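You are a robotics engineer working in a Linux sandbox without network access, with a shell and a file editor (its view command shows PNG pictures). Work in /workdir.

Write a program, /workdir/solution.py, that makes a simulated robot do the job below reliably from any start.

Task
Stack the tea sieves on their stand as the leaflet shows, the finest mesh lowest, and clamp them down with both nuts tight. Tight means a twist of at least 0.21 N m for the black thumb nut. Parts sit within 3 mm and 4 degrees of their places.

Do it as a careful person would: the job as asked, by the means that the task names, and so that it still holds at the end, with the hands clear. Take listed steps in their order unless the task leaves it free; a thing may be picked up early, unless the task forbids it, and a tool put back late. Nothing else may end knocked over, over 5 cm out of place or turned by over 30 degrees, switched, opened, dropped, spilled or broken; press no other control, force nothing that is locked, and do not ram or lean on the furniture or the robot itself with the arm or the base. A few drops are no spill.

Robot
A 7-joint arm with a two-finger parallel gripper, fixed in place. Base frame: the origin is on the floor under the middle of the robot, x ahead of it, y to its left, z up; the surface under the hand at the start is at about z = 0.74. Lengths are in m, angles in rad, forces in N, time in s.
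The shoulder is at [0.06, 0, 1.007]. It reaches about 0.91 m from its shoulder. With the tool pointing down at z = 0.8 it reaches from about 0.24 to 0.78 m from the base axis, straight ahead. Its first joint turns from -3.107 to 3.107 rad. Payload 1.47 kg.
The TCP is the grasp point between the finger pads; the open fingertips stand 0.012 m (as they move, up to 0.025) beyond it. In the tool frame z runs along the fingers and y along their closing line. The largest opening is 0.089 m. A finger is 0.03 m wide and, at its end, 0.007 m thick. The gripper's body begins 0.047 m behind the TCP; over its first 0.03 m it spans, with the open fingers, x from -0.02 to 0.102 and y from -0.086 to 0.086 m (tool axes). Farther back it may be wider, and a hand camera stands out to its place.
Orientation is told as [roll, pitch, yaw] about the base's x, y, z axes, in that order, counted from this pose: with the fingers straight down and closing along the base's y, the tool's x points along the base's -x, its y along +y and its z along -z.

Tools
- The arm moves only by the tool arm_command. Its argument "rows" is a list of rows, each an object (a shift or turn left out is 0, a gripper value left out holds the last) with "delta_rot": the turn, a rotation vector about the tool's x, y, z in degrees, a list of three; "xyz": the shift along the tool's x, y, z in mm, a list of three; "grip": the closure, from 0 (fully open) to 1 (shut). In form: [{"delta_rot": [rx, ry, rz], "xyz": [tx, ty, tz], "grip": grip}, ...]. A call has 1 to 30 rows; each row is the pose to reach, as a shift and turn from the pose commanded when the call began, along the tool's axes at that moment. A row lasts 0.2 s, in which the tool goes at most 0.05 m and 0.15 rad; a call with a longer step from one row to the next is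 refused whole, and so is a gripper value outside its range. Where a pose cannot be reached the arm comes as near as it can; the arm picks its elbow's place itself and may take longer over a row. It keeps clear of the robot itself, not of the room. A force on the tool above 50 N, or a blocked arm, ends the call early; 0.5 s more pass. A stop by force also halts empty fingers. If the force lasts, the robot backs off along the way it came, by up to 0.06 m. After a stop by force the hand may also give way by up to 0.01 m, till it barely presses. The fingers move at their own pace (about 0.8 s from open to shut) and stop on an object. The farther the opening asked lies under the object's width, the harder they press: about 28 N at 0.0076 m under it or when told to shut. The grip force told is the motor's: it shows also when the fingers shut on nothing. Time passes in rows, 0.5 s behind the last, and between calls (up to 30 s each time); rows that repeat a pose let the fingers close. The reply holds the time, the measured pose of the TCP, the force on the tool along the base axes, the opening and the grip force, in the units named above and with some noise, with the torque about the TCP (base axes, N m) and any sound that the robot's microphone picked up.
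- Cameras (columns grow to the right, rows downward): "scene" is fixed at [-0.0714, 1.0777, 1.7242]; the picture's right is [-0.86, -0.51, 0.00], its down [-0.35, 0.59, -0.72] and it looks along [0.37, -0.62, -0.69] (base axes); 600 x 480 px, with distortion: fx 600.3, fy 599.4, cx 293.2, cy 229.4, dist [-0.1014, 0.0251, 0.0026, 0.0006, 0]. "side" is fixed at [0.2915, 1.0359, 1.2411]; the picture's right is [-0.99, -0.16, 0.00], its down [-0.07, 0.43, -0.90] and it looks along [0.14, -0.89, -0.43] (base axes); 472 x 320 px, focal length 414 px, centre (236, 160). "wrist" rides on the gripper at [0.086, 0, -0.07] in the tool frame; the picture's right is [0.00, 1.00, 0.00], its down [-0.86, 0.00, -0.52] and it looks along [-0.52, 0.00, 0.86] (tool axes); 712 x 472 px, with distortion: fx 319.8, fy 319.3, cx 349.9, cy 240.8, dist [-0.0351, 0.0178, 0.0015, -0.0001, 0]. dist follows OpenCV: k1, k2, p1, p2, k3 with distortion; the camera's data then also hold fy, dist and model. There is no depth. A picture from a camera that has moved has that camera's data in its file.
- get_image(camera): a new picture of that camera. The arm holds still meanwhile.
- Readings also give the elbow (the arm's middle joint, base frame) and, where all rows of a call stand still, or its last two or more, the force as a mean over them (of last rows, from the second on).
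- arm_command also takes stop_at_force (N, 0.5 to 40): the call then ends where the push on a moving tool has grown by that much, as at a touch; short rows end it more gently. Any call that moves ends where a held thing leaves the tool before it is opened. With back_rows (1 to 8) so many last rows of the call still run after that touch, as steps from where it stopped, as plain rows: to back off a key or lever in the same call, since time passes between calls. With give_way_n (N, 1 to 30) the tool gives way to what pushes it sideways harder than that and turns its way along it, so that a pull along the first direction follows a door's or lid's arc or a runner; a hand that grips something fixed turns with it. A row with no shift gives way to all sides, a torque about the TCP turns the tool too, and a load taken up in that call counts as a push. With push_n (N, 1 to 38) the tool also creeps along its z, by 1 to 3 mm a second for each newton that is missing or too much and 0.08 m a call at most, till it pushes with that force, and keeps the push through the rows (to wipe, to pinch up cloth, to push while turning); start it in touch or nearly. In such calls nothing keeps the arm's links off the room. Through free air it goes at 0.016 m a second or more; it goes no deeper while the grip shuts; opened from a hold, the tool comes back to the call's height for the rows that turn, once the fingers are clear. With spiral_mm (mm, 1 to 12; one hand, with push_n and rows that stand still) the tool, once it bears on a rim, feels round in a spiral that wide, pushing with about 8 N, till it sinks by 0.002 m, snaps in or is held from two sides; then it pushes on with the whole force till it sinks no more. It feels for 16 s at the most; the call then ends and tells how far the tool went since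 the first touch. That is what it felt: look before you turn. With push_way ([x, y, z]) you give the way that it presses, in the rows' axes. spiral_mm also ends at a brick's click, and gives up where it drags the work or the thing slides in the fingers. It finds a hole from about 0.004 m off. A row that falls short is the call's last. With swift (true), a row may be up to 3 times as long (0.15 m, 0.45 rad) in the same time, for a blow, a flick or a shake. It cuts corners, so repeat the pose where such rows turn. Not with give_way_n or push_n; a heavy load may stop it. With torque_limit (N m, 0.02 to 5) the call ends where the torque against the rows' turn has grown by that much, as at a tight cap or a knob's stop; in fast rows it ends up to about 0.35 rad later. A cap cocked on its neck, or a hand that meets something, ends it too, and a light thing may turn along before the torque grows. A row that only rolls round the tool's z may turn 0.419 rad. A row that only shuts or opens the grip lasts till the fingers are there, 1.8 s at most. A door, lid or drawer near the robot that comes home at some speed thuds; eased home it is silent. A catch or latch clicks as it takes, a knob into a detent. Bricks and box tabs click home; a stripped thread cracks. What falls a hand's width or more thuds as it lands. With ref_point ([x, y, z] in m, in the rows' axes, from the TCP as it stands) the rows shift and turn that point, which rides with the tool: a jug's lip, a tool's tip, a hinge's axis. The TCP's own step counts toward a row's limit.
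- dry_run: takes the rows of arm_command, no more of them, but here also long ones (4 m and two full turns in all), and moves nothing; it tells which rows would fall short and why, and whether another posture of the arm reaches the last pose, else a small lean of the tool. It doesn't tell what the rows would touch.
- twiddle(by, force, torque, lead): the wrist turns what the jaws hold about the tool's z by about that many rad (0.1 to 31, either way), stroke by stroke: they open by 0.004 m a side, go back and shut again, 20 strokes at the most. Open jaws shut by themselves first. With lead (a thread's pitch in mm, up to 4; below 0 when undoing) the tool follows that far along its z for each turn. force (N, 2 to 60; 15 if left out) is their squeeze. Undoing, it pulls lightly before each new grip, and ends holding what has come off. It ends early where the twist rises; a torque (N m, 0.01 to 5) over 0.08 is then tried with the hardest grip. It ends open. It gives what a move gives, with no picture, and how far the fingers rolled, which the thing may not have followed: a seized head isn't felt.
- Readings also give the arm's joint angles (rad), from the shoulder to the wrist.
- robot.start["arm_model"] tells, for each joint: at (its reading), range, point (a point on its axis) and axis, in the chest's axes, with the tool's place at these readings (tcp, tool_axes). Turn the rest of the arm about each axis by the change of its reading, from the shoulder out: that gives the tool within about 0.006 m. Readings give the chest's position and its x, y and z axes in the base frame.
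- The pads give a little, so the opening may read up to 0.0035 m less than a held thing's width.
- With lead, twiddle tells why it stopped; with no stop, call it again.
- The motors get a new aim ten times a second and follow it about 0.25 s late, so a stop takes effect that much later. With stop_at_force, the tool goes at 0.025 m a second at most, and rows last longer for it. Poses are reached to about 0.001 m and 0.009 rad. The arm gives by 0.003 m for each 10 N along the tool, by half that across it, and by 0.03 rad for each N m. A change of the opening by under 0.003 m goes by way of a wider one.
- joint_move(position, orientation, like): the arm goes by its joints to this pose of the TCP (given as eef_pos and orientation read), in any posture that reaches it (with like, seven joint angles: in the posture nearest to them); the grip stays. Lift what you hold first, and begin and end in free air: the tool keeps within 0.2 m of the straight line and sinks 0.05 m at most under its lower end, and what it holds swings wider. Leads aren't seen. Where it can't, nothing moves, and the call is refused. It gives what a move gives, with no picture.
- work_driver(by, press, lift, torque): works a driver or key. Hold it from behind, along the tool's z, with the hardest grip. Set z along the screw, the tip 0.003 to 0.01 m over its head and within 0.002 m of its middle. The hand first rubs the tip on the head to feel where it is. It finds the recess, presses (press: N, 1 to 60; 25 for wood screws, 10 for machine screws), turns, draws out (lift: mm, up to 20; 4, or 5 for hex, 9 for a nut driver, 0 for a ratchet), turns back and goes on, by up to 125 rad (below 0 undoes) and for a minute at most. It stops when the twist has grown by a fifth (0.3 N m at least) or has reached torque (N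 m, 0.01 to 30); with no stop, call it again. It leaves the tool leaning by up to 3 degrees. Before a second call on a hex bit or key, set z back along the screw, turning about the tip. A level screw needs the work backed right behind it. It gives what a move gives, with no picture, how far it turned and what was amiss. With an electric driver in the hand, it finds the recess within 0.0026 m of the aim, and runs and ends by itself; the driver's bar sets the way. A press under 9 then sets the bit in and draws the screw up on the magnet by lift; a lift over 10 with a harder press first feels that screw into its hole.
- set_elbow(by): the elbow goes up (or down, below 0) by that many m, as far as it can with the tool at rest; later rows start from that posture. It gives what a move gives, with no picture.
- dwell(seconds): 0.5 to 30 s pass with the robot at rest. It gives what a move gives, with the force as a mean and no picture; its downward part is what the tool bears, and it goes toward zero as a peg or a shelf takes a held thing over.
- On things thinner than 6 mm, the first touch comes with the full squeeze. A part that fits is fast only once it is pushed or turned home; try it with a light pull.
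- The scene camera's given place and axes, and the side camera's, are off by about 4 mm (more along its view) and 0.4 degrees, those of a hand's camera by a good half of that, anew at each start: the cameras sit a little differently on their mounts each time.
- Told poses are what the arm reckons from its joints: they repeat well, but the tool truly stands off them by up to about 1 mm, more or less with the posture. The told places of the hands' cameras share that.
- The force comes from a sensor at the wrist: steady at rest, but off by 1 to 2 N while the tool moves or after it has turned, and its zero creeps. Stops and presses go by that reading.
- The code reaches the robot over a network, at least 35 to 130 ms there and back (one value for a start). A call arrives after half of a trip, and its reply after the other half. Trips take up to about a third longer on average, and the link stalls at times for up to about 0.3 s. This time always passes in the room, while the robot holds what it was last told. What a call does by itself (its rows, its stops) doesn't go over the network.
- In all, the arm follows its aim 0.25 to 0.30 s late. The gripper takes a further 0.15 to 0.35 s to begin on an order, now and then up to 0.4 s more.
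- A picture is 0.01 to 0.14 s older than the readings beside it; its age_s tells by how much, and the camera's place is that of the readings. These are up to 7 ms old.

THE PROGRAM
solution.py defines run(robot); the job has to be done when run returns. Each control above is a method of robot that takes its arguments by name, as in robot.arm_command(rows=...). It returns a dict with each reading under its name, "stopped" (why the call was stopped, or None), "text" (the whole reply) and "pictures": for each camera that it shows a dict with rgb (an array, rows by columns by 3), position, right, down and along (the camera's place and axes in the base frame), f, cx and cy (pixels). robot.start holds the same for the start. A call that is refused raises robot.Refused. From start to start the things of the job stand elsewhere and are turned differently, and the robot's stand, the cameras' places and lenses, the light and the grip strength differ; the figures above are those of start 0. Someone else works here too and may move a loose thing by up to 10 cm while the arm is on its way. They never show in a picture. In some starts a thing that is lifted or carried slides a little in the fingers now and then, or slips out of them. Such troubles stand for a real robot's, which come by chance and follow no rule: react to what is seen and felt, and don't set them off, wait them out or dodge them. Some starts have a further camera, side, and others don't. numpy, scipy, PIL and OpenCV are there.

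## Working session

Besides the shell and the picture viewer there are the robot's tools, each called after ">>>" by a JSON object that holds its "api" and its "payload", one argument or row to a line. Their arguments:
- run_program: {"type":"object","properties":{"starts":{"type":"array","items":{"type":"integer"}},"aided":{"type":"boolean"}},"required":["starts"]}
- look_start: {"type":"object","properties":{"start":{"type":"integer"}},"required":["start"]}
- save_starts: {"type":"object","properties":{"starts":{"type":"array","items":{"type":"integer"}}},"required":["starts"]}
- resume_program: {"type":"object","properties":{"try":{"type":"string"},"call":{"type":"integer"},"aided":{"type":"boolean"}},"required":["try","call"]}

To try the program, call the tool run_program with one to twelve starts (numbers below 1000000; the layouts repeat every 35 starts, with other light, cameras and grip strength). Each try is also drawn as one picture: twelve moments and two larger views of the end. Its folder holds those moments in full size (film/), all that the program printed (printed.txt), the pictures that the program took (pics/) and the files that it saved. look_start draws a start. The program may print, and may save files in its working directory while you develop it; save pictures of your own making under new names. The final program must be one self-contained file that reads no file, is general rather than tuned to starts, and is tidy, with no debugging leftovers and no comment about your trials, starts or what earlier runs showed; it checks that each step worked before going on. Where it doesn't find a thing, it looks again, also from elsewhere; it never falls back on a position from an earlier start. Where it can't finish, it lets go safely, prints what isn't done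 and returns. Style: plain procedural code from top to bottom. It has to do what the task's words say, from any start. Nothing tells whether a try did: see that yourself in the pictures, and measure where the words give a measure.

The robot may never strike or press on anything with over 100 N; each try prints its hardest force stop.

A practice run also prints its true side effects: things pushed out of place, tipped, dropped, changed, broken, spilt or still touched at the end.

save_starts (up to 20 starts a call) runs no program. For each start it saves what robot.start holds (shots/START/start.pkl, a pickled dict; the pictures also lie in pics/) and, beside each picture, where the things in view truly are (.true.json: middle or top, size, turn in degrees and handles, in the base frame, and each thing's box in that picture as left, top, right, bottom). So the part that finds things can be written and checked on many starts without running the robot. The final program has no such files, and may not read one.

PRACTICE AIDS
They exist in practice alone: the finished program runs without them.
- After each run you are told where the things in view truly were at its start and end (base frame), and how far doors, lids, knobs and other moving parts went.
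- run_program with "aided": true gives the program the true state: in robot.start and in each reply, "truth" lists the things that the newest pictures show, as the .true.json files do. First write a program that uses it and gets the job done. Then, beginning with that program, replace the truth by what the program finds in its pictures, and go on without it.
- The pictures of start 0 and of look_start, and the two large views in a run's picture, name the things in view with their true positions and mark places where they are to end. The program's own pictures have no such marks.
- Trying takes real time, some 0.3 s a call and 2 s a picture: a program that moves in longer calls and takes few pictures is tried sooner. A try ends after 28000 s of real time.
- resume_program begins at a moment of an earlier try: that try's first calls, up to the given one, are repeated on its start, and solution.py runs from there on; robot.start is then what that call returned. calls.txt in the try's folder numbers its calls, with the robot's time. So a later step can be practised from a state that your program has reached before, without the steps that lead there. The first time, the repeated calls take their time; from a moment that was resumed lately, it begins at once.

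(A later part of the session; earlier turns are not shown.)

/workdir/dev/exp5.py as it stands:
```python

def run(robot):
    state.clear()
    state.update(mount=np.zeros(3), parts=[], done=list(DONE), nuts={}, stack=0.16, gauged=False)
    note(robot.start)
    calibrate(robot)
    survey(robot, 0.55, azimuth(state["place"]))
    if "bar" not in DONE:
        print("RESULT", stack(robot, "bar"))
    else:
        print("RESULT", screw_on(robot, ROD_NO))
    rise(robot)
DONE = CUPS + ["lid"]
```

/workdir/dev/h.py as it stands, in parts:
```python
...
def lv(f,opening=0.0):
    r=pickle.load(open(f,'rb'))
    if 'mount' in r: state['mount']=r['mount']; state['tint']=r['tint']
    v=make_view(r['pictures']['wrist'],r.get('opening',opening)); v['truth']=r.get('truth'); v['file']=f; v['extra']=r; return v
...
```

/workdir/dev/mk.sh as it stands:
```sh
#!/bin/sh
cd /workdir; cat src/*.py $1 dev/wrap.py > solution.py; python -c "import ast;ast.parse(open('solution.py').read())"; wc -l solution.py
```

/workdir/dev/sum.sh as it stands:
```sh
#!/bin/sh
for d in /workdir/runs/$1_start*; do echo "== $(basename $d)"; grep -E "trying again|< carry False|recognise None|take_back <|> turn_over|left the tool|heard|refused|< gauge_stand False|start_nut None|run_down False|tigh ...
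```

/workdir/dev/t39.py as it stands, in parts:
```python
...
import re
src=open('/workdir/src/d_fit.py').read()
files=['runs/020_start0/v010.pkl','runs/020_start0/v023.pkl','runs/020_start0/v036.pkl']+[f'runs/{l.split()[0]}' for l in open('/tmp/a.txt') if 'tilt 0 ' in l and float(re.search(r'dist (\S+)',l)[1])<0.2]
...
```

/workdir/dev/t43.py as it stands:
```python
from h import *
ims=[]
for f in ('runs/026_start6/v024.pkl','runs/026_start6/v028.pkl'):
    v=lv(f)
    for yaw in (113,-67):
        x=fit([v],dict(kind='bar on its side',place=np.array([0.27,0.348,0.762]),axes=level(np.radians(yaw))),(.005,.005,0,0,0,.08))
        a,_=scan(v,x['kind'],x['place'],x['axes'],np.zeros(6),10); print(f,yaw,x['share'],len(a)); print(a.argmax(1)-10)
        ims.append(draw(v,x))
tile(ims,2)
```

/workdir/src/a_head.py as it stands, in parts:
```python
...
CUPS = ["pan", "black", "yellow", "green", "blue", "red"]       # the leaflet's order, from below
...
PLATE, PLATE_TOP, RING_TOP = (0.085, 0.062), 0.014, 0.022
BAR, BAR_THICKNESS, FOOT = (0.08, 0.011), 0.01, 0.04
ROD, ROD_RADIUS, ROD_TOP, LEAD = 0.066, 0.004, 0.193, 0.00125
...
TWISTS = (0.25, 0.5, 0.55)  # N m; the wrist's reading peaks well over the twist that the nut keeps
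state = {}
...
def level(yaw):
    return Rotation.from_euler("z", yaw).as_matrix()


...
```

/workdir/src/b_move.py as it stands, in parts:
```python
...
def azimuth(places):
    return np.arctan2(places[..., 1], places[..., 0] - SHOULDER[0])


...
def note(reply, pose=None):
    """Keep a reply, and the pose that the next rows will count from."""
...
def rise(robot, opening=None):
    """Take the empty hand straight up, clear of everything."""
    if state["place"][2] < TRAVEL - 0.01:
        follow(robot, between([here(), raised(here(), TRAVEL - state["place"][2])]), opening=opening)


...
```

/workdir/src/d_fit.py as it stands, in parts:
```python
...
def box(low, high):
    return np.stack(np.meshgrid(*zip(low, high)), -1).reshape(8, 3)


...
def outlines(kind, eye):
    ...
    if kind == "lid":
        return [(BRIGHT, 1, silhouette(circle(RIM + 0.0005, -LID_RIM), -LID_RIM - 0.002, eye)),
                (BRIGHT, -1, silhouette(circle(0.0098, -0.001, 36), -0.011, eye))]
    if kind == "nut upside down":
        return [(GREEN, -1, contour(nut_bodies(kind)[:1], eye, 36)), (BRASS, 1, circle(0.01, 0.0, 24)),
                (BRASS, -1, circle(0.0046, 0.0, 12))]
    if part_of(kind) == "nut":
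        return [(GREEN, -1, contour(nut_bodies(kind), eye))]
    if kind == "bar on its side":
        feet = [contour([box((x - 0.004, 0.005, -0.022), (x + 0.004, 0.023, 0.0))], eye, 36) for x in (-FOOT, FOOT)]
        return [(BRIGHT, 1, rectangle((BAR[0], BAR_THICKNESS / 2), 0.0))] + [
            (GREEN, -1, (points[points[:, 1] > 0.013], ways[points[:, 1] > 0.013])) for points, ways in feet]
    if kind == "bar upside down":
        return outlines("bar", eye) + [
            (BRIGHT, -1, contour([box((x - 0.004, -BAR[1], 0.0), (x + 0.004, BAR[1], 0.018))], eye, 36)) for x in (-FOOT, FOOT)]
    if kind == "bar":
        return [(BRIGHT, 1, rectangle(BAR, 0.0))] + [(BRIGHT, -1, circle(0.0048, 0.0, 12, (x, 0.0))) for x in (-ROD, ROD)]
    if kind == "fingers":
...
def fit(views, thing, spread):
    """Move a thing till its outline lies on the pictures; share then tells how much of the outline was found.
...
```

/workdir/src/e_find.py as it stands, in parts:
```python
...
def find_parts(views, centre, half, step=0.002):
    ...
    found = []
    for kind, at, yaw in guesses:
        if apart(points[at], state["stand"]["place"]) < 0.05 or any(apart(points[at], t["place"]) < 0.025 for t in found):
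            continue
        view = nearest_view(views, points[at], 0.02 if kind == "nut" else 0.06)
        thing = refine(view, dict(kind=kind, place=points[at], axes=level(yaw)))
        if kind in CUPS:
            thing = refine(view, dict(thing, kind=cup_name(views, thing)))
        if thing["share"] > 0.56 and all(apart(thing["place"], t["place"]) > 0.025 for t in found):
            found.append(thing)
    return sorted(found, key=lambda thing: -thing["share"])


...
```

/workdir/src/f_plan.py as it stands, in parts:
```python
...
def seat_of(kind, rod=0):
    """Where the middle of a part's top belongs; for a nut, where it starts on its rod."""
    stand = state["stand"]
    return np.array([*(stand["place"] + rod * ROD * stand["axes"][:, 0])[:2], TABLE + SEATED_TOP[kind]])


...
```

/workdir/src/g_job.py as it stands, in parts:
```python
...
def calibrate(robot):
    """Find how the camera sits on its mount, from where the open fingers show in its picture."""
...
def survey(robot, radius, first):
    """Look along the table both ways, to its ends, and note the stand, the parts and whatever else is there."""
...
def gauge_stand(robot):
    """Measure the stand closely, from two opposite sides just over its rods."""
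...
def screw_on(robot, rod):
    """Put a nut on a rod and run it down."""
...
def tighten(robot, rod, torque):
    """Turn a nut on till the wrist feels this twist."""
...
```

View /workdir/view/a.png

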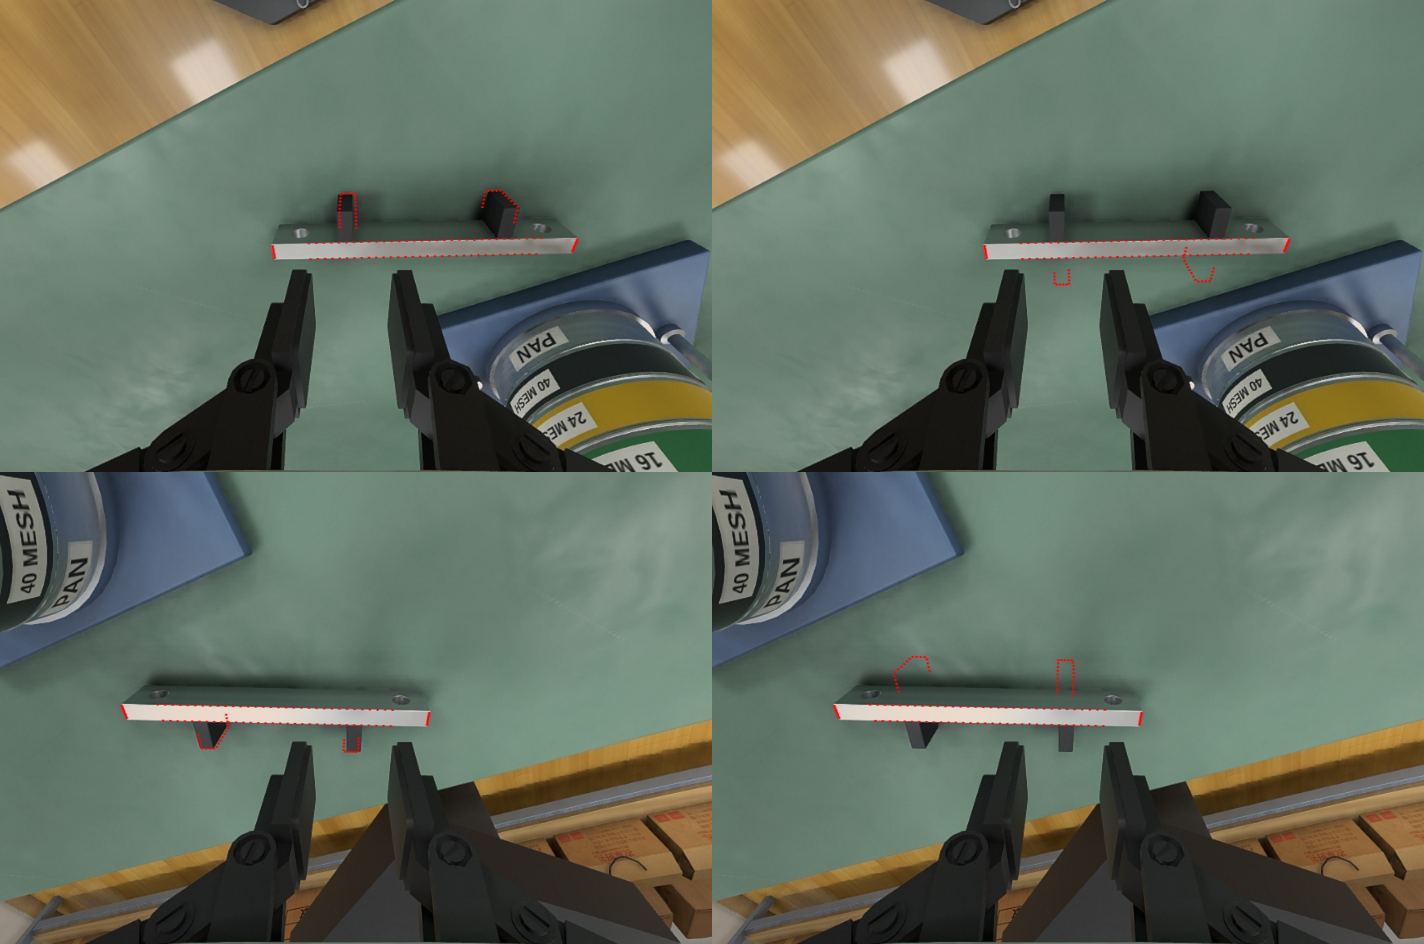

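```bash
cd /workdir; ls runs/019_start14/*.pkl | head -20; cat > dev/t44.py <<'EOF'
import h
from h import *
src=open('/workdir/src/d_fit.py').read()
V=[lv(f) for f in ('runs/026_start6/v024.pkl','runs/026_start6/v028.pkl')]
R=[]
for F in (0.039,0.0395,0.04,0.0405):
  for t in (0.003,0.0035,0.004):
    for w in (0.011,0.010,0.009):
      for L in (0.023,0.022):
        exec(src.replace('box((x - 0.004, 0.005, -0.022), (x + 0.004, 0.023, 0.0))',f'box((x - {t}, 0.005, -0.011-{w}), (x + {t}, {L}, {w}-0.011))'),h.__dict__); h.FOOT=F
        s=[h.fit([v],dict(kind='bar on its side',place=np.array([0.271,0.3478,0.762]),axes=level(np.radians(113))),(.002,.002,0,0,0,.02))['share'] for v in V]
        R.append((sum(s),F,t,w,L,np.round(s,2)))
for r in sorted(R,key=lambda r:-r[0])[:10]: print(r)
EOF
python dev/t44.py
```

```text
runs/019_start14/v001.pkl
runs/019_start14/v008.pkl
runs/019_start14/v011.pkl
runs/019_start14/v015.pkl
runs/019_start14/v017.pkl
runs/019_start14/v019.pkl
runs/019_start14/v021.pkl
runs/019_start14/v023.pkl
runs/019_start14/v025.pkl
runs/019_start14/v027.pkl
runs/019_start14/v029.pkl
runs/019_start14/v032.pkl
(1.7724610879950686, 0.0405, 0.004, 0.011, 0.023, array([0.8 , 0.97]))
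(1.7640388349514562, 0.0405, 0.0035, 0.011, 0.023, array([0.83, 0.93]))
(1.7380181846201264, 0.0405, 0.0035, 0.01, 0.023, array([0.83, 0.91]))
(1.7142742517852845, 0.04, 0.003, 0.01, 0.023, array([0.8 , 0.91]))
(1.709060299969391, 0.0405, 0.003, 0.011, 0.023, array([0.8 , 0.91]))
(1.6939435968562182, 0.04, 0.003, 0.011, 0.023, array([0.76, 0.93]))
(1.6932038834951457, 0.0405, 0.004, 0.01, 0.023, array([0.8 , 0.89]))
(1.6905417814508723, 0.0405, 0.003, 0.01, 0.023, array([0.8 , 0.89]))
(1.649859943977591, 0.04, 0.003, 0.011, 0.022, array([0.75, 0.9 ]))
(1.645269999197625, 0.04, 0.003, 0.009, 0.023, array([0.75, 0.89]))
```

```bash
cd /workdir; sed -i 's/for F in (0.039,0.0395,0.04,0.0405)/for F in (0.0405,0.041,0.0415,0.042,0.0425)/' dev/t44.py; python dev/t44.py
```

```text
(1.8875404530744335, 0.041, 0.004, 0.011, 0.023, array([0.92, 0.97]))
(1.8866043613707166, 0.0415, 0.004, 0.011, 0.023, array([0.93, 0.95]))
(1.8855919003115265, 0.0415, 0.004, 0.01, 0.023, array([0.94, 0.94]))
(1.8675925925925925, 0.0415, 0.0035, 0.011, 0.023, array([0.94, 0.93]))
(1.8537037037037036, 0.041, 0.0035, 0.011, 0.023, array([0.9 , 0.95]))
(1.841747572815534, 0.041, 0.004, 0.01, 0.023, array([0.9 , 0.94]))
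(1.7898374302992224, 0.0415, 0.004, 0.01, 0.022, array([0.87, 0.92]))
(1.788894997251237, 0.0415, 0.004, 0.011, 0.022, array([0.88, 0.91]))
(1.7887205387205387, 0.0415, 0.0035, 0.01, 0.023, array([0.91, 0.88]))
(1.7762461059190031, 0.042, 0.004, 0.01, 0.023, array([0.84, 0.93]))
```

```bash
cd /workdir; sed -i 's/(0.08, 0.011), 0.01, 0.04$/(0.08, 0.011), 0.01, 0.0413/' src/a_head.py; sed -i 's/(x + 0.004, 0.023, 0.0))\], eye, 36)/(x + 0.004, 0.023, 0.0))], eye, 72)/' src/d_fit.py; sed -i 's/if thing\["share"\] > 0.56 and all/if thing["share"] > (0.7 if thing["kind"] == "bar on its side" else 0.56) and all/' src/e_find.py; python dev/t43.py | grep runs;  python dev/t37.py 4 runs/018_start6/v1{68,72,74,80,86}.pkl:bar:70 runs/018_start14/v188.pkl:bar:80 runs/019_start14/v0{01,11}.pkl:bar:200 2>&1 | tail -14; dev/mk.sh dev/exp5.py
```

```text
runs/026_start6/v024.pkl 113 0.9113924050632911 158
runs/026_start6/v024.pkl -67 0.6484375 128
runs/026_start6/v028.pkl 113 0.9508196721311475 122
runs/026_start6/v028.pkl -67 0.4970414201183432 169
runs/018_start6/v168.pkl [0.263, 0.344, 0.751] -67.0 90 1.23s [('bar on its side', array([0.2682, 0.3482, 0.762 ]), 113, 1.0)]
runs/018_start6/v172.pkl [0.263, 0.344, 0.751] -67.0 90 0.77s [('bar on its side', array([0.2689, 0.3497, 0.762 ]), 113, 0.98)]
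runs/018_start6/v174.pkl [0.263, 0.344, 0.751] -67.0 90 0.78s []
   refine bar on its side [0.2689 0.3512 0.762 ] 0.9555555555555556
runs/018_start6/v180.pkl [0.263, 0.344, 0.751] -67.0 90 0.72s [('bar on its side', array([0.2688, 0.3491, 0.762 ]), 113, 0.97)]
runs/018_start6/v186.pkl [0.263, 0.344, 0.751] -67.0 90 1.05s [('bar on its side', array([0.2693, 0.3506, 0.762 ]), 113, 1.0)]
runs/018_start14/v188.pkl [0.412, -0.087, 0.754] -34.0 180 0.61s [('bar upside down', array([ 0.4128, -0.0858,  0.75  ]), 146, 0.94)]
runs/019_start14/v001.pkl [0.412, -0.087, 0.754] -34.0 180 0.78s [('bar upside down', array([ 0.412 , -0.0847,  0.75  ]), 146, 0.94)]
runs/019_start14/v011.pkl [0.483, 0.302, 0.754] -54.0 180 0.91s []
   refine bar upside down [0.4855 0.3015 0.75  ] 0.89
1388 solution.py
```

>>> {"api": "resume_program", "payload": {
  "try": "runs/018_start6",
  "call": 166,
  "aided": true
}}

```text
start 6: the program ran to its end; ended at 408 s after 77 calls; force stops 0; side effects: none; picture: runs/027_start6/film.png
truly, at the start (base frame, m): sieve stand middle [0.32, 0.487, 0.836], turned -45.0 degrees; sieve pan middle [0.45, 0.359, 0.754], turned -47.0 degrees; black test sieve middle [0.083, 0.542, 0.754], turned -75.0 degrees; yellow test sieve middle [0.384, 0.15, 0.754], turned 175.0 degrees; green test sieve middle [0.125, 0.776, 0.754], turned -98.0 degrees; blue test sieve middle [0.523, 0.516, 0.754], turned -101.0 degrees; red test sieve middle [0.23, 0.679, 0.754], turned 131.0 degrees; sieve lid middle [-0.031, 0.659, 0.752], turned -72.0 degrees; clamp bar middle [0.26, 0.289, 0.754], turned -78.0 degrees; black thumb nut middle [0.581, 0.282, 0.75], turned 17.0 degrees; black thumb nut middle [0.519, 0.266, 0.75], turned 30.0 degrees
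truly, at the end (base frame, m): sieve stand middle [0.32, 0.487, 0.836], turned -45.0 degrees; sieve pan middle [0.32, 0.487, 0.77], turned -18.0 degrees; black test sieve middle [0.32, 0.486, 0.792], turned -120.0 degrees; yellow test sieve middle [0.321, 0.486, 0.814], turned -126.0 degrees; green test sieve middle [0.321, 0.486, 0.836], turned -143.0 degrees; blue test sieve middle [0.32, 0.487, 0.858], turned -102.0 degrees; red test sieve middle [0.32, 0.487, 0.88], turned 116.0 degrees; sieve lid middle [0.319, 0.489, 0.9], turned -102.0 degrees; clamp bar middle [0.321, 0.487, 0.911], turned 135.0 degrees; black thumb nut middle [0.581, 0.282, 0.75], turned 17.0 degrees; black thumb nut middle [0.519, 0.266, 0.75], turned 30.0 degrees; sieve leaflet middle [0.319, 0.865, 0.873], turned -44.0 degrees
```

```bash
cd /workdir; grep -v '^ *$' runs/027_start6/printed.txt | sed -E 's/ STAND.*//; s/; the commanded.*//' | cut -c1-230 | tail -n +20
```

```text
      <bar on its side [0.2684 0.3483 0.762 ] yaw=112.8 tilt=0.0 sh=1.00>
      <nut [0.5798 0.2846 0.761 ] yaw=15.8 tilt=0.0 sh=1.00>
      <nut [0.5178 0.2689 0.761 ] yaw=-15.0 tilt=0.0 sh=0.88> cpu=11.5
> stack  bar
  > gauge_stand 
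    #16 t=280.1 joint 0  pos=[0.2891 0.492  1.0598] w=0.0000 F=[-0.3 -0.2 -0.5] Mz=0.010 j7=1.23  
    #17 t=281.3 arm_c 3  pos=[0.2893 0.4921 0.9849] w=0.0000 F=[-0.1  0.1 -0.3] Mz=0.010 j7=1.222  
    #18 image
    #19 t=287.7 arm_c 28  pos=[0.3492 0.487  0.9852] w=0.0000 F=[1.4 0.5 1. ] Mz=0.000 j7=-1.953  
    #20 image
  < gauge_stand True <stand [0.3206 0.4869 0.933 ] yaw=135.0 tilt=0.0 sh=0.68> TRUE [[0.32, 0.487, 0.836] yaw=-45.0 tilt=0] cpu=0.3
  > pick_up  bar 0
    < make_plan <plan bar on its side pinch=[-0.041  0.023  1.571] grasp=[ 0.2632  0.3013  0.77   -2.5615] end=[ 0.6088  0.1113  0.812  -1.5708] seat=False cost=0.61>  cpu=0.5
    #21 t=290.4 arm_c 2  pos=[0.3488 0.487  1.0594] w=0.0000 F=[1.1 0.9 0.7] Mz=0.000 j7=-1.955  
    #22 t=292.9 joint 0  pos=[0.2818 0.3102 1.0602] w=0.0000 F=[1.4 0.8 1.3] Mz=0.000 j7=-2.562  
    #23 t=294.7 arm_c 6  pos=[0.2818 0.3092 0.8298] w=0.0300 F=[1.4 0.6 1.1] Mz=0.000 j7=-2.56  
    #24 image
    < recognise <bar on its side [0.2711 0.3476 0.762 ] yaw=112.6 tilt=0.0 sh=0.87> TRUE [[0.263, 0.344, 0.751] yaw=-67.0 tilt=90]
    #25 t=295.9 arm_c 1  pos=[0.2662 0.3014 0.7965] w=0.0300 F=[1.4 0.7 1.5] Mz=-0.010 j7=-2.562  
    #26 t=297.9 arm_c 7 {'stop_at_force': 6} pos=[0.2661 0.3013 0.7701] w=0.0300 F=[ 0.  -0.2 -0.1] Mz=0.010 j7=-2.557  
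    #27 t=299.4 arm_c 1  pos=[0.266  0.3013 0.7701] w=0.0080 F=[-0.2 -0.2  0. ] Mz=0.000 j7=-2.557  
  < pick_up <plan bar on its side pinch=[-0.041  0.023  1.571] grasp=[ 0.2658  0.3007  0.77   -2.5657] end=[ 0.6088  0.1113  0.812  -1.5708] seat=False cost=0.61>  cpu=0.7
  > carry  <plan bar on its side pinch=[-0.041  0.023  1.571] grasp=[ 0.2658  0.3007  0.77   -2.5657] end=[ 0.6088  0.1113  0.812  -1.5708] seat=False cost=0.61>
    #28 t=306.0 arm_c 30  pos=[0.5279 0.1381 0.8121] w=0.0080 F=[-1.1 -0.5 -1.7] Mz=0.010 j7=-1.836  
    #29 t=308.3 arm_c 8  pos=[0.609  0.1125 0.8121] w=0.0080 F=[-1.3 -0.6 -2.5] Mz=0.010 j7=-1.714  
    #30 image
    < in_hand <bar on its side [-0.023   0.0413  0.008 ] yaw=90.0 tilt=0.0 sh=-1.00> world=[0.6538 0.0977 0.8035] TRUE [[0.652, 0.107, 0.793] yaw=-168.0 tilt=90]
    > turn_over  <plan bar on its side pinch=[-0.041  0.023  1.571] grasp=[ 0.2658  0.3007  0.77   -2.5657] end=[ 0.6088  0.1113  0.812  -1.5708] seat=False cost=0.61>
      #31 t=311.9 arm_c 13  pos=[0.6091 0.1119 0.7816] w=0.0080 F=[-1.4 -0.6 -1.9] Mz=-0.220 j7=-2.478  
      #32 t=313.9 arm_c 13 {'stop_at_force': 5} pos=[0.6092 0.112  0.7745] w=0.0080 F=[-0.1  0.   0.1] Mz=0.010 j7=-2.485 STOP stopped in row 7: the force on the tool changed by as much as was asked
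    < turn_over None  cpu=0.0
  < carry False  cpu=0.1
  #33 t=315.4 arm_c 1  pos=[0.6092 0.112  0.7745] w=0.0304 F=[0.1 0.  0.1] Mz=0.010 j7=-2.485  
  #34 t=316.6 arm_c 3  pos=[0.6086 0.1121 0.8245] w=0.0304 F=[0.2 0.1 0. ] Mz=0.040 j7=-2.436  
The bar isn't in its place yet; trying again.
  > pick_up  bar 0
    > search  bar
      #35 t=321.1 arm_c 15  pos=[0.6087 0.1119 1.0592] w=0.0304 F=[-0.1 -0.4 -0.8] Mz=0.010 j7=-1.614  
      #36 t=323.1 arm_c 1  pos=[0.6084 0.1121 1.0602] w=0.0000 F=[ 0.2 -0.1 -0.8] Mz=0.020 j7=-1.614  
      #37 t=324.5 joint 0  pos=[0.6502 0.1193 1.0625] w=0.0000 F=[-0.5  0.  -0.2] Mz=-0.010 j7=-1.759  
      #38 image
    < search <bar upside down [0.6458 0.1343 0.75  ] yaw=11.0 tilt=0.0 sh=0.92> TRUE 
    < make_plan <plan bar upside down pinch=[0 0 0] grasp=[0.6458 0.1343 0.766  0.0326] end=[ 0.6088  0.1113  0.808  -1.5708] seat=False cost=0.38>  cpu=0.5
    #39 t=330.2 joint 0  pos=[0.6256 0.1302 1.0601] w=0.0000 F=[-0.3 -0.5 -1.1] Mz=0.010 j7=0.028  
    #40 t=332.2 arm_c 7  pos=[0.6258 0.1309 0.8254] w=0.0400 F=[-0.3 -0.5 -1.3] Mz=0.020 j7=0.028  
    #41 image
    < recognise <bar upside down [0.6469 0.132  0.75  ] yaw=11.0 tilt=0.0 sh=0.96> TRUE 
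    #42 t=334.1 arm_c 1  pos=[0.6473 0.1321 0.7931] w=0.0400 F=[-0.5 -0.4 -1.3] Mz=0.020 j7=0.021  
    #43 t=336.9 arm_c 7 {'stop_at_force': 6} pos=[0.6471 0.1321 0.7657] w=0.0400 F=[ 0.   0.1 -0.1] Mz=0.000 j7=0.021  
    #44 t=338.3 arm_c 1  pos=[0.647  0.1321 0.7657] w=0.0220 F=[0.2 0.1 0.1] Mz=0.000 j7=0.021  
  < pick_up <plan bar upside down pinch=[0 0 0] grasp=[0.6469 0.132  0.766  0.0296] end=[ 0.6088  0.1113  0.808  -1.5708] seat=False cost=0.38>  cpu=2.8
  > carry  <plan bar upside down pinch=[0 0 0] grasp=[0.6469 0.132  0.766  0.0296] end=[ 0.6088  0.1113  0.808  -1.5708] seat=False cost=0.38>
    #45 t=342.8 arm_c 19  pos=[0.6085 0.1112 0.8077] w=0.0220 F=[ 0.4  0.4 -0.6] Mz=0.000 j7=-1.438  
    #46 image
    < in_hand <bar upside down [0.    0.    0.016] yaw=0.0 tilt=0.0 sh=-1.00> world=[0.6088 0.1107 0.7919] TRUE [[0.609, 0.111, 0.796] yaw=-79.0 tilt=180]
    > turn_over  <plan bar upside down pinch=[0 0 0] grasp=[0.6469 0.132  0.766  0.0296] end=[ 0.6088  0.1113  0.808  -1.5708] seat=False cost=0.38>
      #47 t=346.8 arm_c 16 {'stop_at_force': 5} pos=[0.6094 0.1114 0.7657] w=0.0220 F=[-1.5 -0.1  3.5] Mz=-0.030 j7=-1.412  
      #48 t=349.1 arm_c 1  pos=[0.6095 0.1114 0.7657] w=0.0364 F=[-0.1  0.  -0.1] Mz=0.000 j7=-1.414  
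      #49 t=351.5 arm_c 5  pos=[0.5964 0.1686 0.7983] w=0.0364 F=[ 0.   0.  -0.3] Mz=0.000 j7=-0.949  
      #50 t=354.4 arm_c 11 {'stop_at_force': 5} pos=[0.5962 0.1694 0.7682] w=0.0364 F=[-0.1  0.1  1.5] Mz=0.010 j7=-0.918  
      #51 t=355.8 arm_c 1  pos=[0.5962 0.1694 0.7691] w=0.0220 F=[0.  0.2 2.1] Mz=0.010 j7=-0.92  
      #52 t=360.7 arm_c 17  pos=[0.6008 0.1465 0.8914] w=0.0220 F=[-0.2  0.3 -0.1] Mz=-0.030 j7=-2.232  
      #53 t=364.0 arm_c 16 {'stop_at_force': 4} pos=[0.601  0.1475 0.8715] w=0.0220 F=[ 0.  -0.1  0.3] Mz=-0.010 j7=-2.255 STOP stopped in row 14: the force on the tool changed by as much as was asked
      #54 t=367.4 arm_c 14  pos=[0.6207 0.055  0.7857] w=0.0220 F=[ 0.2 -0.6  1.1] Mz=0.030 j7=-1.588  
    < turn_over None  cpu=0.0
  < carry False  cpu=0.1
  #55 t=369.1 arm_c 1  pos=[0.6199 0.0551 0.785 ] w=0.0396 F=[ 0.1 -0.5 -0.8] Mz=0.010 j7=-1.578  
  #56 t=370.4 arm_c 3  pos=[0.6197 0.0547 0.8346] w=0.0396 F=[ 0.2 -0.3 -0.8] Mz=0.000 j7=-1.593  
The bar isn't in its place yet; trying again.
  > pick_up  bar 0
    > search  bar
      #57 t=372.8 arm_c 5  pos=[0.6208 0.0551 1.0589] w=0.0396 F=[ 0.2 -0.3 -0.8] Mz=0.010 j7=-1.628  
      #58 t=375.0 arm_c 1  pos=[0.6197 0.0549 1.0606] w=0.0000 F=[ 0.3 -0.5 -0.7] Mz=0.010 j7=-1.63  
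      #59 t=376.2 joint 0  pos=[0.6231 0.0521 1.0618] w=0.0000 F=[ 0.1 -0.1 -1. ] Mz=0.000 j7=-1.796  
      #60 image
    < search <bar [0.6093 0.1103 0.768 ] yaw=101.2 tilt=0.0 sh=1.00> TRUE [[0.61, 0.108, 0.754] yaw=101.0 tilt=0]
    < make_plan <plan bar pinch=[0 0 0] grasp=[ 0.6093  0.1103  0.777  -1.5682] end=[ 0.1969  0.3631  0.819  -1.1467] seat=True cost=0.49>  cpu=0.4
    #61 t=380.7 joint 0  pos=[0.6133 0.09   1.0604] w=0.0000 F=[-0.1 -0.5 -0.9] Mz=0.000 j7=-1.564  
    #62 t=382.5 arm_c 6  pos=[0.6128 0.0902 0.8366] w=0.0400 F=[ 0.2 -0.2 -0.8] Mz=0.000 j7=-1.557  
    #63 image
    < recognise <bar [0.61   0.1083 0.768 ] yaw=101.2 tilt=0.0 sh=1.00> TRUE [[0.61, 0.108, 0.754] yaw=101.0 tilt=0]
    #64 t=383.8 arm_c 1  pos=[0.6097 0.1085 0.8026] w=0.0400 F=[ 0.  -0.1 -0.9] Mz=0.010 j7=-1.55  
    #65 t=385.8 arm_c 7 {'stop_at_force': 6} pos=[0.6102 0.1082 0.7771] w=0.0400 F=[ 0.1  0.  -0.2] Mz=0.000 j7=-1.546  
    #66 t=387.2 arm_c 1  pos=[0.6102 0.1082 0.7771] w=0.0220 F=[0.1 0.3 0. ] Mz=0.010 j7=-1.546  
  < pick_up <plan bar pinch=[0 0 0] grasp=[ 0.61    0.1083  0.777  -1.572 ] end=[ 0.1969  0.3631  0.819  -1.1467] seat=True cost=0.49>  cpu=3.1
  > carry  <plan bar pinch=[0 0 0] grasp=[ 0.61    0.1083  0.777  -1.572 ] end=[ 0.1969  0.3631  0.819  -1.1467] seat=True cost=0.49>
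    #67 t=393.9 arm_c 30  pos=[0.2998 0.2998 0.8195] w=0.0220 F=[ 0.2  0.3 -0.7] Mz=-0.010 j7=-1.262  
    #68 t=396.6 arm_c 10  pos=[0.1969 0.3632 0.8189] w=0.0220 F=[ 0.4  0.1 -0.6] Mz=-0.010 j7=-1.15  
    #69 image
    < in_hand <bar [-0.0004  0.0002  0.0094] yaw=0.2 tilt=0.2 sh=0.89> world=[0.1973 0.3627 0.8092] TRUE [[0.197, 0.363, 0.796] yaw=135.0 tilt=0]
    #70 t=399.2 arm_c 9  pos=[0.3212 0.487  0.9678] w=0.0220 F=[ 0.5 -0.2 -0.7] Mz=-0.010 j7=-1.185  
  < carry True  cpu=0.1
  > lower_in  <plan bar pinch=[0 0 0] grasp=[ 0.61    0.1083  0.777  -1.572 ] end=[ 0.1969  0.3631  0.819  -1.1467] seat=True cost=0.49>
    #71 image
    < track_stand True share=0.57 <stand [0.3206 0.4869 0.933 ] yaw=135.0 tilt=0.0 sh=0.68> TRUE [[0.32, 0.487, 0.836] yaw=-45.0 tilt=0] cpu=0.0
    < in_hand <bar [-0.0003  0.0002  0.0088] yaw=0.2 tilt=0.4 sh=0.63> world=[0.3217 0.4866 0.959 ] TRUE [[0.321, 0.487, 0.945] yaw=135.0 tilt=0]
    #72 t=400.4 arm_c 2  pos=[0.32   0.4862 0.9544] w=0.0220 F=[ 0.5  0.2 -0.5] Mz=0.000 j7=-1.183  
    #73 t=404.3 arm_c 15 {'stop_at_force': 5} pos=[0.3202 0.4872 0.934 ] w=0.0220 F=[0.1 0.1 0. ] Mz=-0.020 j7=-1.176 STOP stopped in row 15: the force on the tool changed by as much as was asked
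  < lower_in None  cpu=0.1
  #74 t=405.6 arm_c 1  pos=[0.3202 0.4872 0.934 ] w=0.0400 F=[-0.1 -0.1  0.2] Mz=-0.010 j7=-1.176  
  #75 t=406.8 arm_c 3  pos=[0.3205 0.4865 0.9843] w=0.0400 F=[ 0.1 -0.2  0. ] Mz=-0.010 j7=-1.192  
  > check_seat  bar
    #76 image
    < track_stand True share=0.66 <stand [0.319  0.4886 0.933 ] yaw=135.0 tilt=0.0 sh=0.66> TRUE [[0.32, 0.487, 0.836] yaw=-45.0 tilt=0] cpu=0.0
    < on_stack <bar [0.3203 0.4872 0.9233] yaw=135.1 tilt=0.1 sh=0.72> TRUE [[0.321, 0.487, 0.911] yaw=135.0 tilt=0]
    < is_seated True TRUE [[0.321, 0.487, 0.911] yaw=135.0 tilt=0]
  < check_seat True <stand [0.319  0.4886 0.933 ] yaw=135.0 tilt=0.0 sh=0.66> TRUE [[0.32, 0.487, 0.836] yaw=-45.0 tilt=0] cpu=0.1
< stack True  cpu=7.4
RESULT True
#77 t=408.1 arm_c 2  pos=[0.3201 0.487  1.0599] w=0.0400 F=[-0.1 -0.3 -0.1] Mz=0.000 j7=-1.203  
END clock 408.1
```

```bash
cd /workdir; grep -n -E "screw_on|gauge_stand|start_nut|#45[0-3]|left the tool" runs/015_start0/printed.txt | cut -c1-220 | tail -14
```

```text
525:< gauge_stand False <stand [0.4856 0.1112 0.933 ] yaw=89.3 tilt=0.0 sh=0.51> TRUE [[0.487, 0.111, 0.836] yaw=-91.0 tilt=0] cpu=17.2
526:> screw_on  -1
543:  > start_nut  <plan nut side=0 grasp=[ 0.4382 -0.2274  0.7695 -1.893 ] over=[ 0.4848  0.0452  0.9785 -1.6   ] cost=0.31>
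548:  < start_nut True  cpu=0.0
588:< screw_on True  cpu=0.6
589:> gauge_stand 
660:< gauge_stand False <stand [0.4856 0.1112 0.933 ] yaw=89.2 tilt=0.0 sh=0.45> TRUE [[0.487, 0.111, 0.836] yaw=-91.0 tilt=0] cpu=19.3
661:> screw_on  1
673:    #445 t=663.7 arm_c 14  pos=[0.3242 0.027  0.8109] w=0.0000 F=[-0.5 -0.9  0.2] Mz=0.000 j7=-1.663 STOP stopped in row 11: the held thing left the tool; the commanded pose is now the measured one 
681:      #450 t=670.8 joint 0  pos=[0.4224 0.0348 1.0623] w=0.0000 F=[-0.5 -0.3 -0.1] Mz=-0.040 j7=-1.944  
682:      #451 image
684:        #452 t=673.6 joint 0  pos=[0.5773 0.1945 1.0921] w=0.0000 F=[-0.6 -0.3 -0.1] Mz=-0.040 j7=-1.787  
685:        #453 image
719:< screw_on False  cpu=12.5
```

```bash
cd /workdir; cat > dev/exp6.py <<'EOF'

def run(robot):
    state.clear()
    state.update(mount=np.zeros(3), parts=[], done=CUPS + ["lid", "bar"], nuts={}, stack=0.16, gauged=False)
    note(robot.start)
    calibrate(robot)
    survey(robot, 0.55, azimuth(state["place"]))
    gauge_stand(robot)
    state["nuts"] = {r: seat_of("nut", r) for r in (-1,1) if seat_of("nut", r)[1] < 0.08}
    rod = -list(state["nuts"])[0]
    print("RESULT", screw_on(robot, rod))
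    for torque in TWISTS:
        print([tighten(robot, rod, torque) or tighten(robot, rod, torque) for rod in (1, -1)])
    rise(robot)
EOF
dev/mk.sh dev/exp6.py; cat > dev/show.sh <<'EOF'
#!/bin/sh
grep -v '^ *$' /workdir/runs/$1/printed.txt | sed -E 's/ STAND.*//; s/; the commanded.*//; s/STOP stopped in row/STOP/; s/the force on the tool changed by as much as was asked/force/; s/ grasp=\[[^]]*\] end=\[[^]]*\]//; s/  cpu=.*//; s/^ +//' | cut -c1-200
EOF
chmod +x dev/show.sh
```

```text
1389 solution.py
```

>>> {"api": "resume_program", "payload": {
  "try": "runs/015_start0",
  "call": 451,
  "aided": true
}}

```text
start 0: the program crashed; ended at 932 s after 135 calls; force stops 0; side effects: none; picture: runs/028_start0/film.png
truly, at the start (base frame, m): sieve stand middle [0.487, 0.111, 0.836], turned -91.0 degrees; sieve pan middle [0.567, -0.23, 0.754], turned 120.0 degrees; black test sieve middle [0.343, 0.286, 0.754], turned 168.0 degrees; yellow test sieve middle [0.324, -0.092, 0.754], turned -99.0 degrees; green test sieve middle [0.494, 0.476, 0.754], turned 14.0 degrees; blue test sieve middle [0.525, -0.07, 0.754], turned -68.0 degrees; red test sieve middle [0.484, 0.315, 0.754], turned 82.0 degrees; sieve lid middle [0.318, 0.425, 0.752], turned -83.0 degrees; clamp bar middle [0.342, 0.099, 0.754], turned 101.0 degrees; black thumb nut middle [0.353, -0.273, 0.75], turned 149.0 degrees; black thumb nut middle [0.438, -0.227, 0.75], turned -12.0 degrees; sieve leaflet middle [0.722, 0.372, 0.873], turned -98.0 degrees
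truly, at the end (base frame, m): sieve stand middle [0.487, 0.111, 0.836], turned -91.0 degrees; sieve pan middle [0.486, 0.111, 0.77], turned 133.0 degrees; black test sieve middle [0.486, 0.112, 0.792], turned 124.0 degrees; yellow test sieve middle [0.485, 0.112, 0.814], turned -54.0 degrees; green test sieve middle [0.485, 0.112, 0.836], turned -31.0 degrees; blue test sieve middle [0.485, 0.112, 0.858], turned -53.0 degrees; red test sieve middle [0.486, 0.113, 0.88], turned 37.0 degrees; sieve lid middle [0.487, 0.113, 0.9], turned -113.0 degrees; clamp bar middle [0.486, 0.111, 0.914], turned 89.0 degrees; black thumb nut middle [0.477, -0.28, 0.75], turned -90.0 degrees; black thumb nut middle [0.485, 0.045, 0.935], turned 5.0 degrees; red tin middle [0.48, -0.685, 0.754], turned -92.0 degrees; travel set leaflet middle [0.841, -0.105, 0.873], turned 90.0 degrees; green tin middle [0.375, -0.69, 0.754], turned -77.0 degrees
.7824] w=0.0308 F=[-0.1 -1.1 -1.5] Mz=0.080 j7=-2.559  
      #133 t=929.6 arm_c 13 {'stop_at_force': 5} pos=[ 0.4727 -0.2825  0.7738] w=0.0308 F=[0.1 0.2 0.1] Mz=0.000 j7=-2.567 STOP stopped in row 6: the force on the tool changed by as much as was asked; the commanded pose now lies on the row's line, as far along as the tool got 
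    < turn_over None  cpu=0.0
  < carry False  cpu=0.1
  #134 t=931.1 arm_c 1  pos=[ 0.4728 -0.2825  0.7738] w=0.0456 F=[ 0.2 -0.1  0.3] Mz=0.030 j7=-2.567  
  #135 t=932.3 arm_c 3  pos=[ 0.4727 -0.2815  0.8238] w=0.0456 F=[-0.1  0.  -0.1] Mz=-0.010 j7=-2.515  
The nut isn't on its rod yet; trying again.
  > pick_up  nut 1
    < make_plan None  cpu=9.7
  < pick_up None  cpu=9.7
< screw_on False  cpu=30.1
RESULT False
> tighten  1 0.25
Traceback (most recent call last):
  File "solution.py", line 1386, in run
    try: _run(_Proxy(robot))
         ~~~~^^^^^^^^^^^^^^^
  File "solution.py", line 1317, in run
    print([tighten(robot, rod, torque) or tighten(robot, rod, torque) for rod in (1, -1)])
           ~~~~~~~^^^^^^^^^^^^^^^^^^^^
  File "solution.py", line 1365, in g
    try: r=f(*a,**k)
           ~^^^^^^^^
  File "solution.py", line 1254, in tighten
    at = np.append(over_nut(rod, FREE_RUN + 4), -0.8)
                   ~~~~~~~~^^^^^^^^^^^^^^^^^^^
  File "solution.py", line 1207, in over_nut
    return np.array([*state["nuts"][rod][:2], TABLE + SEATED_TOP["nut"] + HOLD["nut"][0] - 0.001 - LEAD * turned / (2 * np.pi)])
                      ~~~~~~~~~~~~~^^^^^
KeyError: 1
Traceback (most recent call last):
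  File "solution.py", line 1386, in run
    try: _run(_Proxy(robot))
         ~~~~^^^^^^^^^^^^^^^
  File "solution.py", line 1317, in run
    print([tighten(robot, rod, torque) or tighten(robot, rod, torque) for rod in (1, -1)])
           ~~~~~~~^^^^^^^^^^^^^^^^^^^^
  File "solution.py", line 1365, in g
    try: r=f(*a,**k)
           ~^^^^^^^^
  File "solution.py", line 1254, in tighten
    at = np.append(over_nut(rod, FREE_RUN + 4), -0.8)
                   ~~~~~~~~^^^^^^^^^^^^^^^^^^^
  File "solution.py", line 1207, in over_nut
    return np.array([*state["nuts"][rod][:2], TABLE + SEATED_TOP["nut"] + HOLD["nut"][0] - 0.001 - LEAD * turned / (2 * np.pi)])
                      ~~~~~~~~~~~~~^^^^^
KeyError: 1
```

```bash
cd /workdir; dev/show.sh 028_start0 | grep -v -E "^#[0-9]+ (image|t=[0-9.]+ joint)" | grep -E -v "^#.*arm_c [0-9]+  pos" | tail -n +4
```

```text
< survey True <stand [0.4864 0.1121 0.933 ] yaw=88.4 tilt=0.0 sh=0.62> TRUE [[0.487, 0.111, 0.836] yaw=-91.0 tilt=0]
<nut upside down [ 0.3643 -0.1726  0.761 ] yaw=18.4 tilt=0.0 sh=0.85> cpu=10.7
> gauge_stand 
> survey  0.55 0.2570835531479271
< survey True <stand [0.4864 0.1121 0.933 ] yaw=88.4 tilt=0.0 sh=0.62> TRUE [[0.487, 0.111, 0.836] yaw=-91.0 tilt=0]
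<nut upside down [ 0.364  -0.1727  0.761 ] yaw=16.2 tilt=0.0 sh=0.85> cpu=17.7
> survey  0.55 0.2570835531479271
< survey True <stand [0.4864 0.1121 0.933 ] yaw=88.4 tilt=0.0 sh=0.62> TRUE [[0.487, 0.111, 0.836] yaw=-91.0 tilt=0]
<nut upside down [ 0.3643 -0.1726  0.761 ] yaw=16.1 tilt=0.0 sh=0.85> cpu=15.1
> survey  0.55 0.2570835531479271
< survey True <stand [0.4864 0.1121 0.933 ] yaw=88.4 tilt=0.0 sh=0.62> TRUE [[0.487, 0.111, 0.836] yaw=-91.0 tilt=0]
<nut upside down [ 0.3647 -0.1716  0.761 ] yaw=17.6 tilt=0.0 sh=0.85> cpu=12.5
< gauge_stand False <stand [0.4864 0.1121 0.933 ] yaw=88.4 tilt=0.0 sh=0.62> TRUE [[0.487, 0.111, 0.836] yaw=-91.0 tilt=0] cpu=46.5
> screw_on  1
> gauge_stand 
< gauge_stand True <stand [0.4864 0.1115 0.933 ] yaw=88.4 tilt=0.0 sh=0.43> TRUE [[0.487, 0.111, 0.836] yaw=-91.0 tilt=0] cpu=0.2
> pick_up  nut 1
< make_plan <plan nut upside down pinch=[0.004 0.    0.   ] seat=False cost=0.18>
< recognise <nut upside down [ 0.3634 -0.1738  0.761 ] yaw=18.6 tilt=0.0 sh=0.85> TRUE [[0.363, -0.174, 0.75] yaw=-42.0 tilt=180] [[0.485, 0.045, 0.935] yaw=5.0 tilt=0]
#88 t=844.8 arm_c 7 {'stop_at_force': 6} pos=[ 0.3641 -0.1699  0.767 ] w=0.0464 F=[-0.2  0.1 -0.2] Mz=0.010 j7=-1.88  
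< pick_up <plan nut upside down pinch=[0.004 0.    0.   ] seat=False cost=0.18>
> carry  <plan nut upside down pinch=[0.004 0.    0.   ] seat=False cost=0.18>
< carry False
The nut isn't on its rod yet; trying again.
> pick_up  nut 1
> search  nut
< search <nut [ 0.4332 -0.271   0.761 ] yaw=22.2 tilt=0.0 sh=1.00> TRUE [[0.433, -0.272, 0.75] yaw=-156.0 tilt=0] [[0.485, 0.045, 0.935] yaw=5.0 tilt=0]
< make_plan <plan nut pinch=[0 0 0] seat=True cost=0.47>
< recognise <nut [ 0.432  -0.2726  0.761 ] yaw=23.9 tilt=0.0 sh=0.93> TRUE [[0.433, -0.272, 0.75] yaw=-156.0 tilt=0] [[0.485, 0.045, 0.935] yaw=5.0 tilt=0]
#101 t=867.7 arm_c 7 {'stop_at_force': 6} pos=[ 0.4327 -0.2727  0.7693] w=0.0436 F=[-0.2  0.   0.3] Mz=0.000 j7=-1.033  
< pick_up <plan nut pinch=[0 0 0] seat=True cost=0.47>
> carry  <plan nut pinch=[0 0 0] seat=True cost=0.47>
< carry False
The nut isn't on its rod yet; trying again.
> pick_up  nut 1
> search  nut
> survey  0.55 0.4557643167628475
< survey True <stand [0.4864 0.1115 0.933 ] yaw=88.4 tilt=0.0 sh=0.43> TRUE [[0.487, 0.111, 0.836] yaw=-91.0 tilt=0]
<nut on its side [ 0.4276 -0.1667  0.767 ] yaw=44.2 tilt=0.0 sh=0.97>
<nut on its side [1.0131 0.21   0.767 ] yaw=-169.9 tilt=0.0 sh=0.58> cpu=14.6
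< search <nut on its side [ 0.4276 -0.1667  0.767 ] yaw=44.2 tilt=0.0 sh=0.97> TRUE [[0.425, -0.171, 0.753] yaw=-46.0 tilt=90] [[0.485, 0.045, 0.935] yaw=5.0 tilt=0]
< make_plan <plan nut on its side pinch=[0.006 0.    0.   ] seat=False cost=0.17>
< recognise <nut on its side [ 0.4272 -0.1681  0.767 ] yaw=44.2 tilt=0.0 sh=0.89> TRUE [[0.425, -0.171, 0.753] yaw=-46.0 tilt=90] [[0.485, 0.045, 0.935] yaw=5.0 tilt=0]
#128 t=919.5 arm_c 7 {'stop_at_force': 6} pos=[ 0.4316 -0.1643  0.7684] w=0.0460 F=[0.2 0.1 0. ] Mz=0.000 j7=-1.185  
< pick_up <plan nut on its side pinch=[0.006 0.    0.   ] seat=False cost=0.17>
> carry  <plan nut on its side pinch=[0.006 0.    0.   ] seat=False cost=0.17>
< in_hand <nut on its side [-0.006  0.     0.002] yaw=0.0 tilt=0.0 sh=-1.00> world=[ 0.4683 -0.2868  0.8088] TRUE [[0.467, -0.29, 0.796] yaw=-34.0 tilt=90] [[0.485, 0.045, 0.935] yaw=5.0 tilt=0]
> turn_over  <plan nut on its side pinch=[0.006 0.    0.   ] seat=False cost=0.17>
#133 t=929.6 arm_c 13 {'stop_at_force': 5} pos=[ 0.4727 -0.2825  0.7738] w=0.0308 F=[0.1 0.2 0.1] Mz=0.000 j7=-2.567 STOP 6: force
< turn_over None
< carry False
The nut isn't on its rod yet; trying again.
> pick_up  nut 1
< make_plan None
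< pick_up None
< screw_on False
RESULT False
> tighten  1 0.25
Traceback (most recent call last):
File "solution.py", line 1386, in run
try: _run(_Proxy(robot))
~~~~^^^^^^^^^^^^^^^
File "solution.py", line 1317, in run
print([tighten(robot, rod, torque) or tighten(robot, rod, torque) for rod in (1, -1)])
~~~~~~~^^^^^^^^^^^^^^^^^^^^
File "solution.py", line 1365, in g
try: r=f(*a,**k)
~^^^^^^^^
File "solution.py", line 1254, in tighten
at = np.append(over_nut(rod, FREE_RUN + 4), -0.8)
~~~~~~~~^^^^^^^^^^^^^^^^^^^
File "solution.py", line 1207, in over_nut
return np.array([*state["nuts"][rod][:2], TABLE + SEATED_TOP["nut"] + HOLD["nut"][0] - 0.001 - LEAD * turned / (2 * np.pi)])
~~~~~~~~~~~~~^^^^^
KeyError: 1
Traceback (most recent call last):
File "<frozen runpy>", line 203, in _run_module_as_main
File "<frozen runpy>", line 88, in _run_code
File "solution.py", line 1386, in run
try: _run(_Proxy(robot))
~~~~^^^^^^^^^^^^^^^
File "solution.py", line 1317, in run
print([tighten(robot, rod, torque) or tighten(robot, rod, torque) for rod in (1, -1)])
~~~~~~~^^^^^^^^^^^^^^^^^^^^
File "solution.py", line 1365, in g
try: r=f(*a,**k)
~^^^^^^^^
File "solution.py", line 1254, in tighten
at = np.append(over_nut(rod, FREE_RUN + 4), -0.8)
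~~~~~~~~^^^^^^^^^^^^^^^^^^^
File "solution.py", line 1207, in over_nut
return np.array([*state["nuts"][rod][:2], TABLE + SEATED_TOP["nut"] + HOLD["nut"][0] - 0.001 - LEAD * turned / (2 * np.pi)])
~~~~~~~~~~~~~^^^^^
KeyError: 1
```

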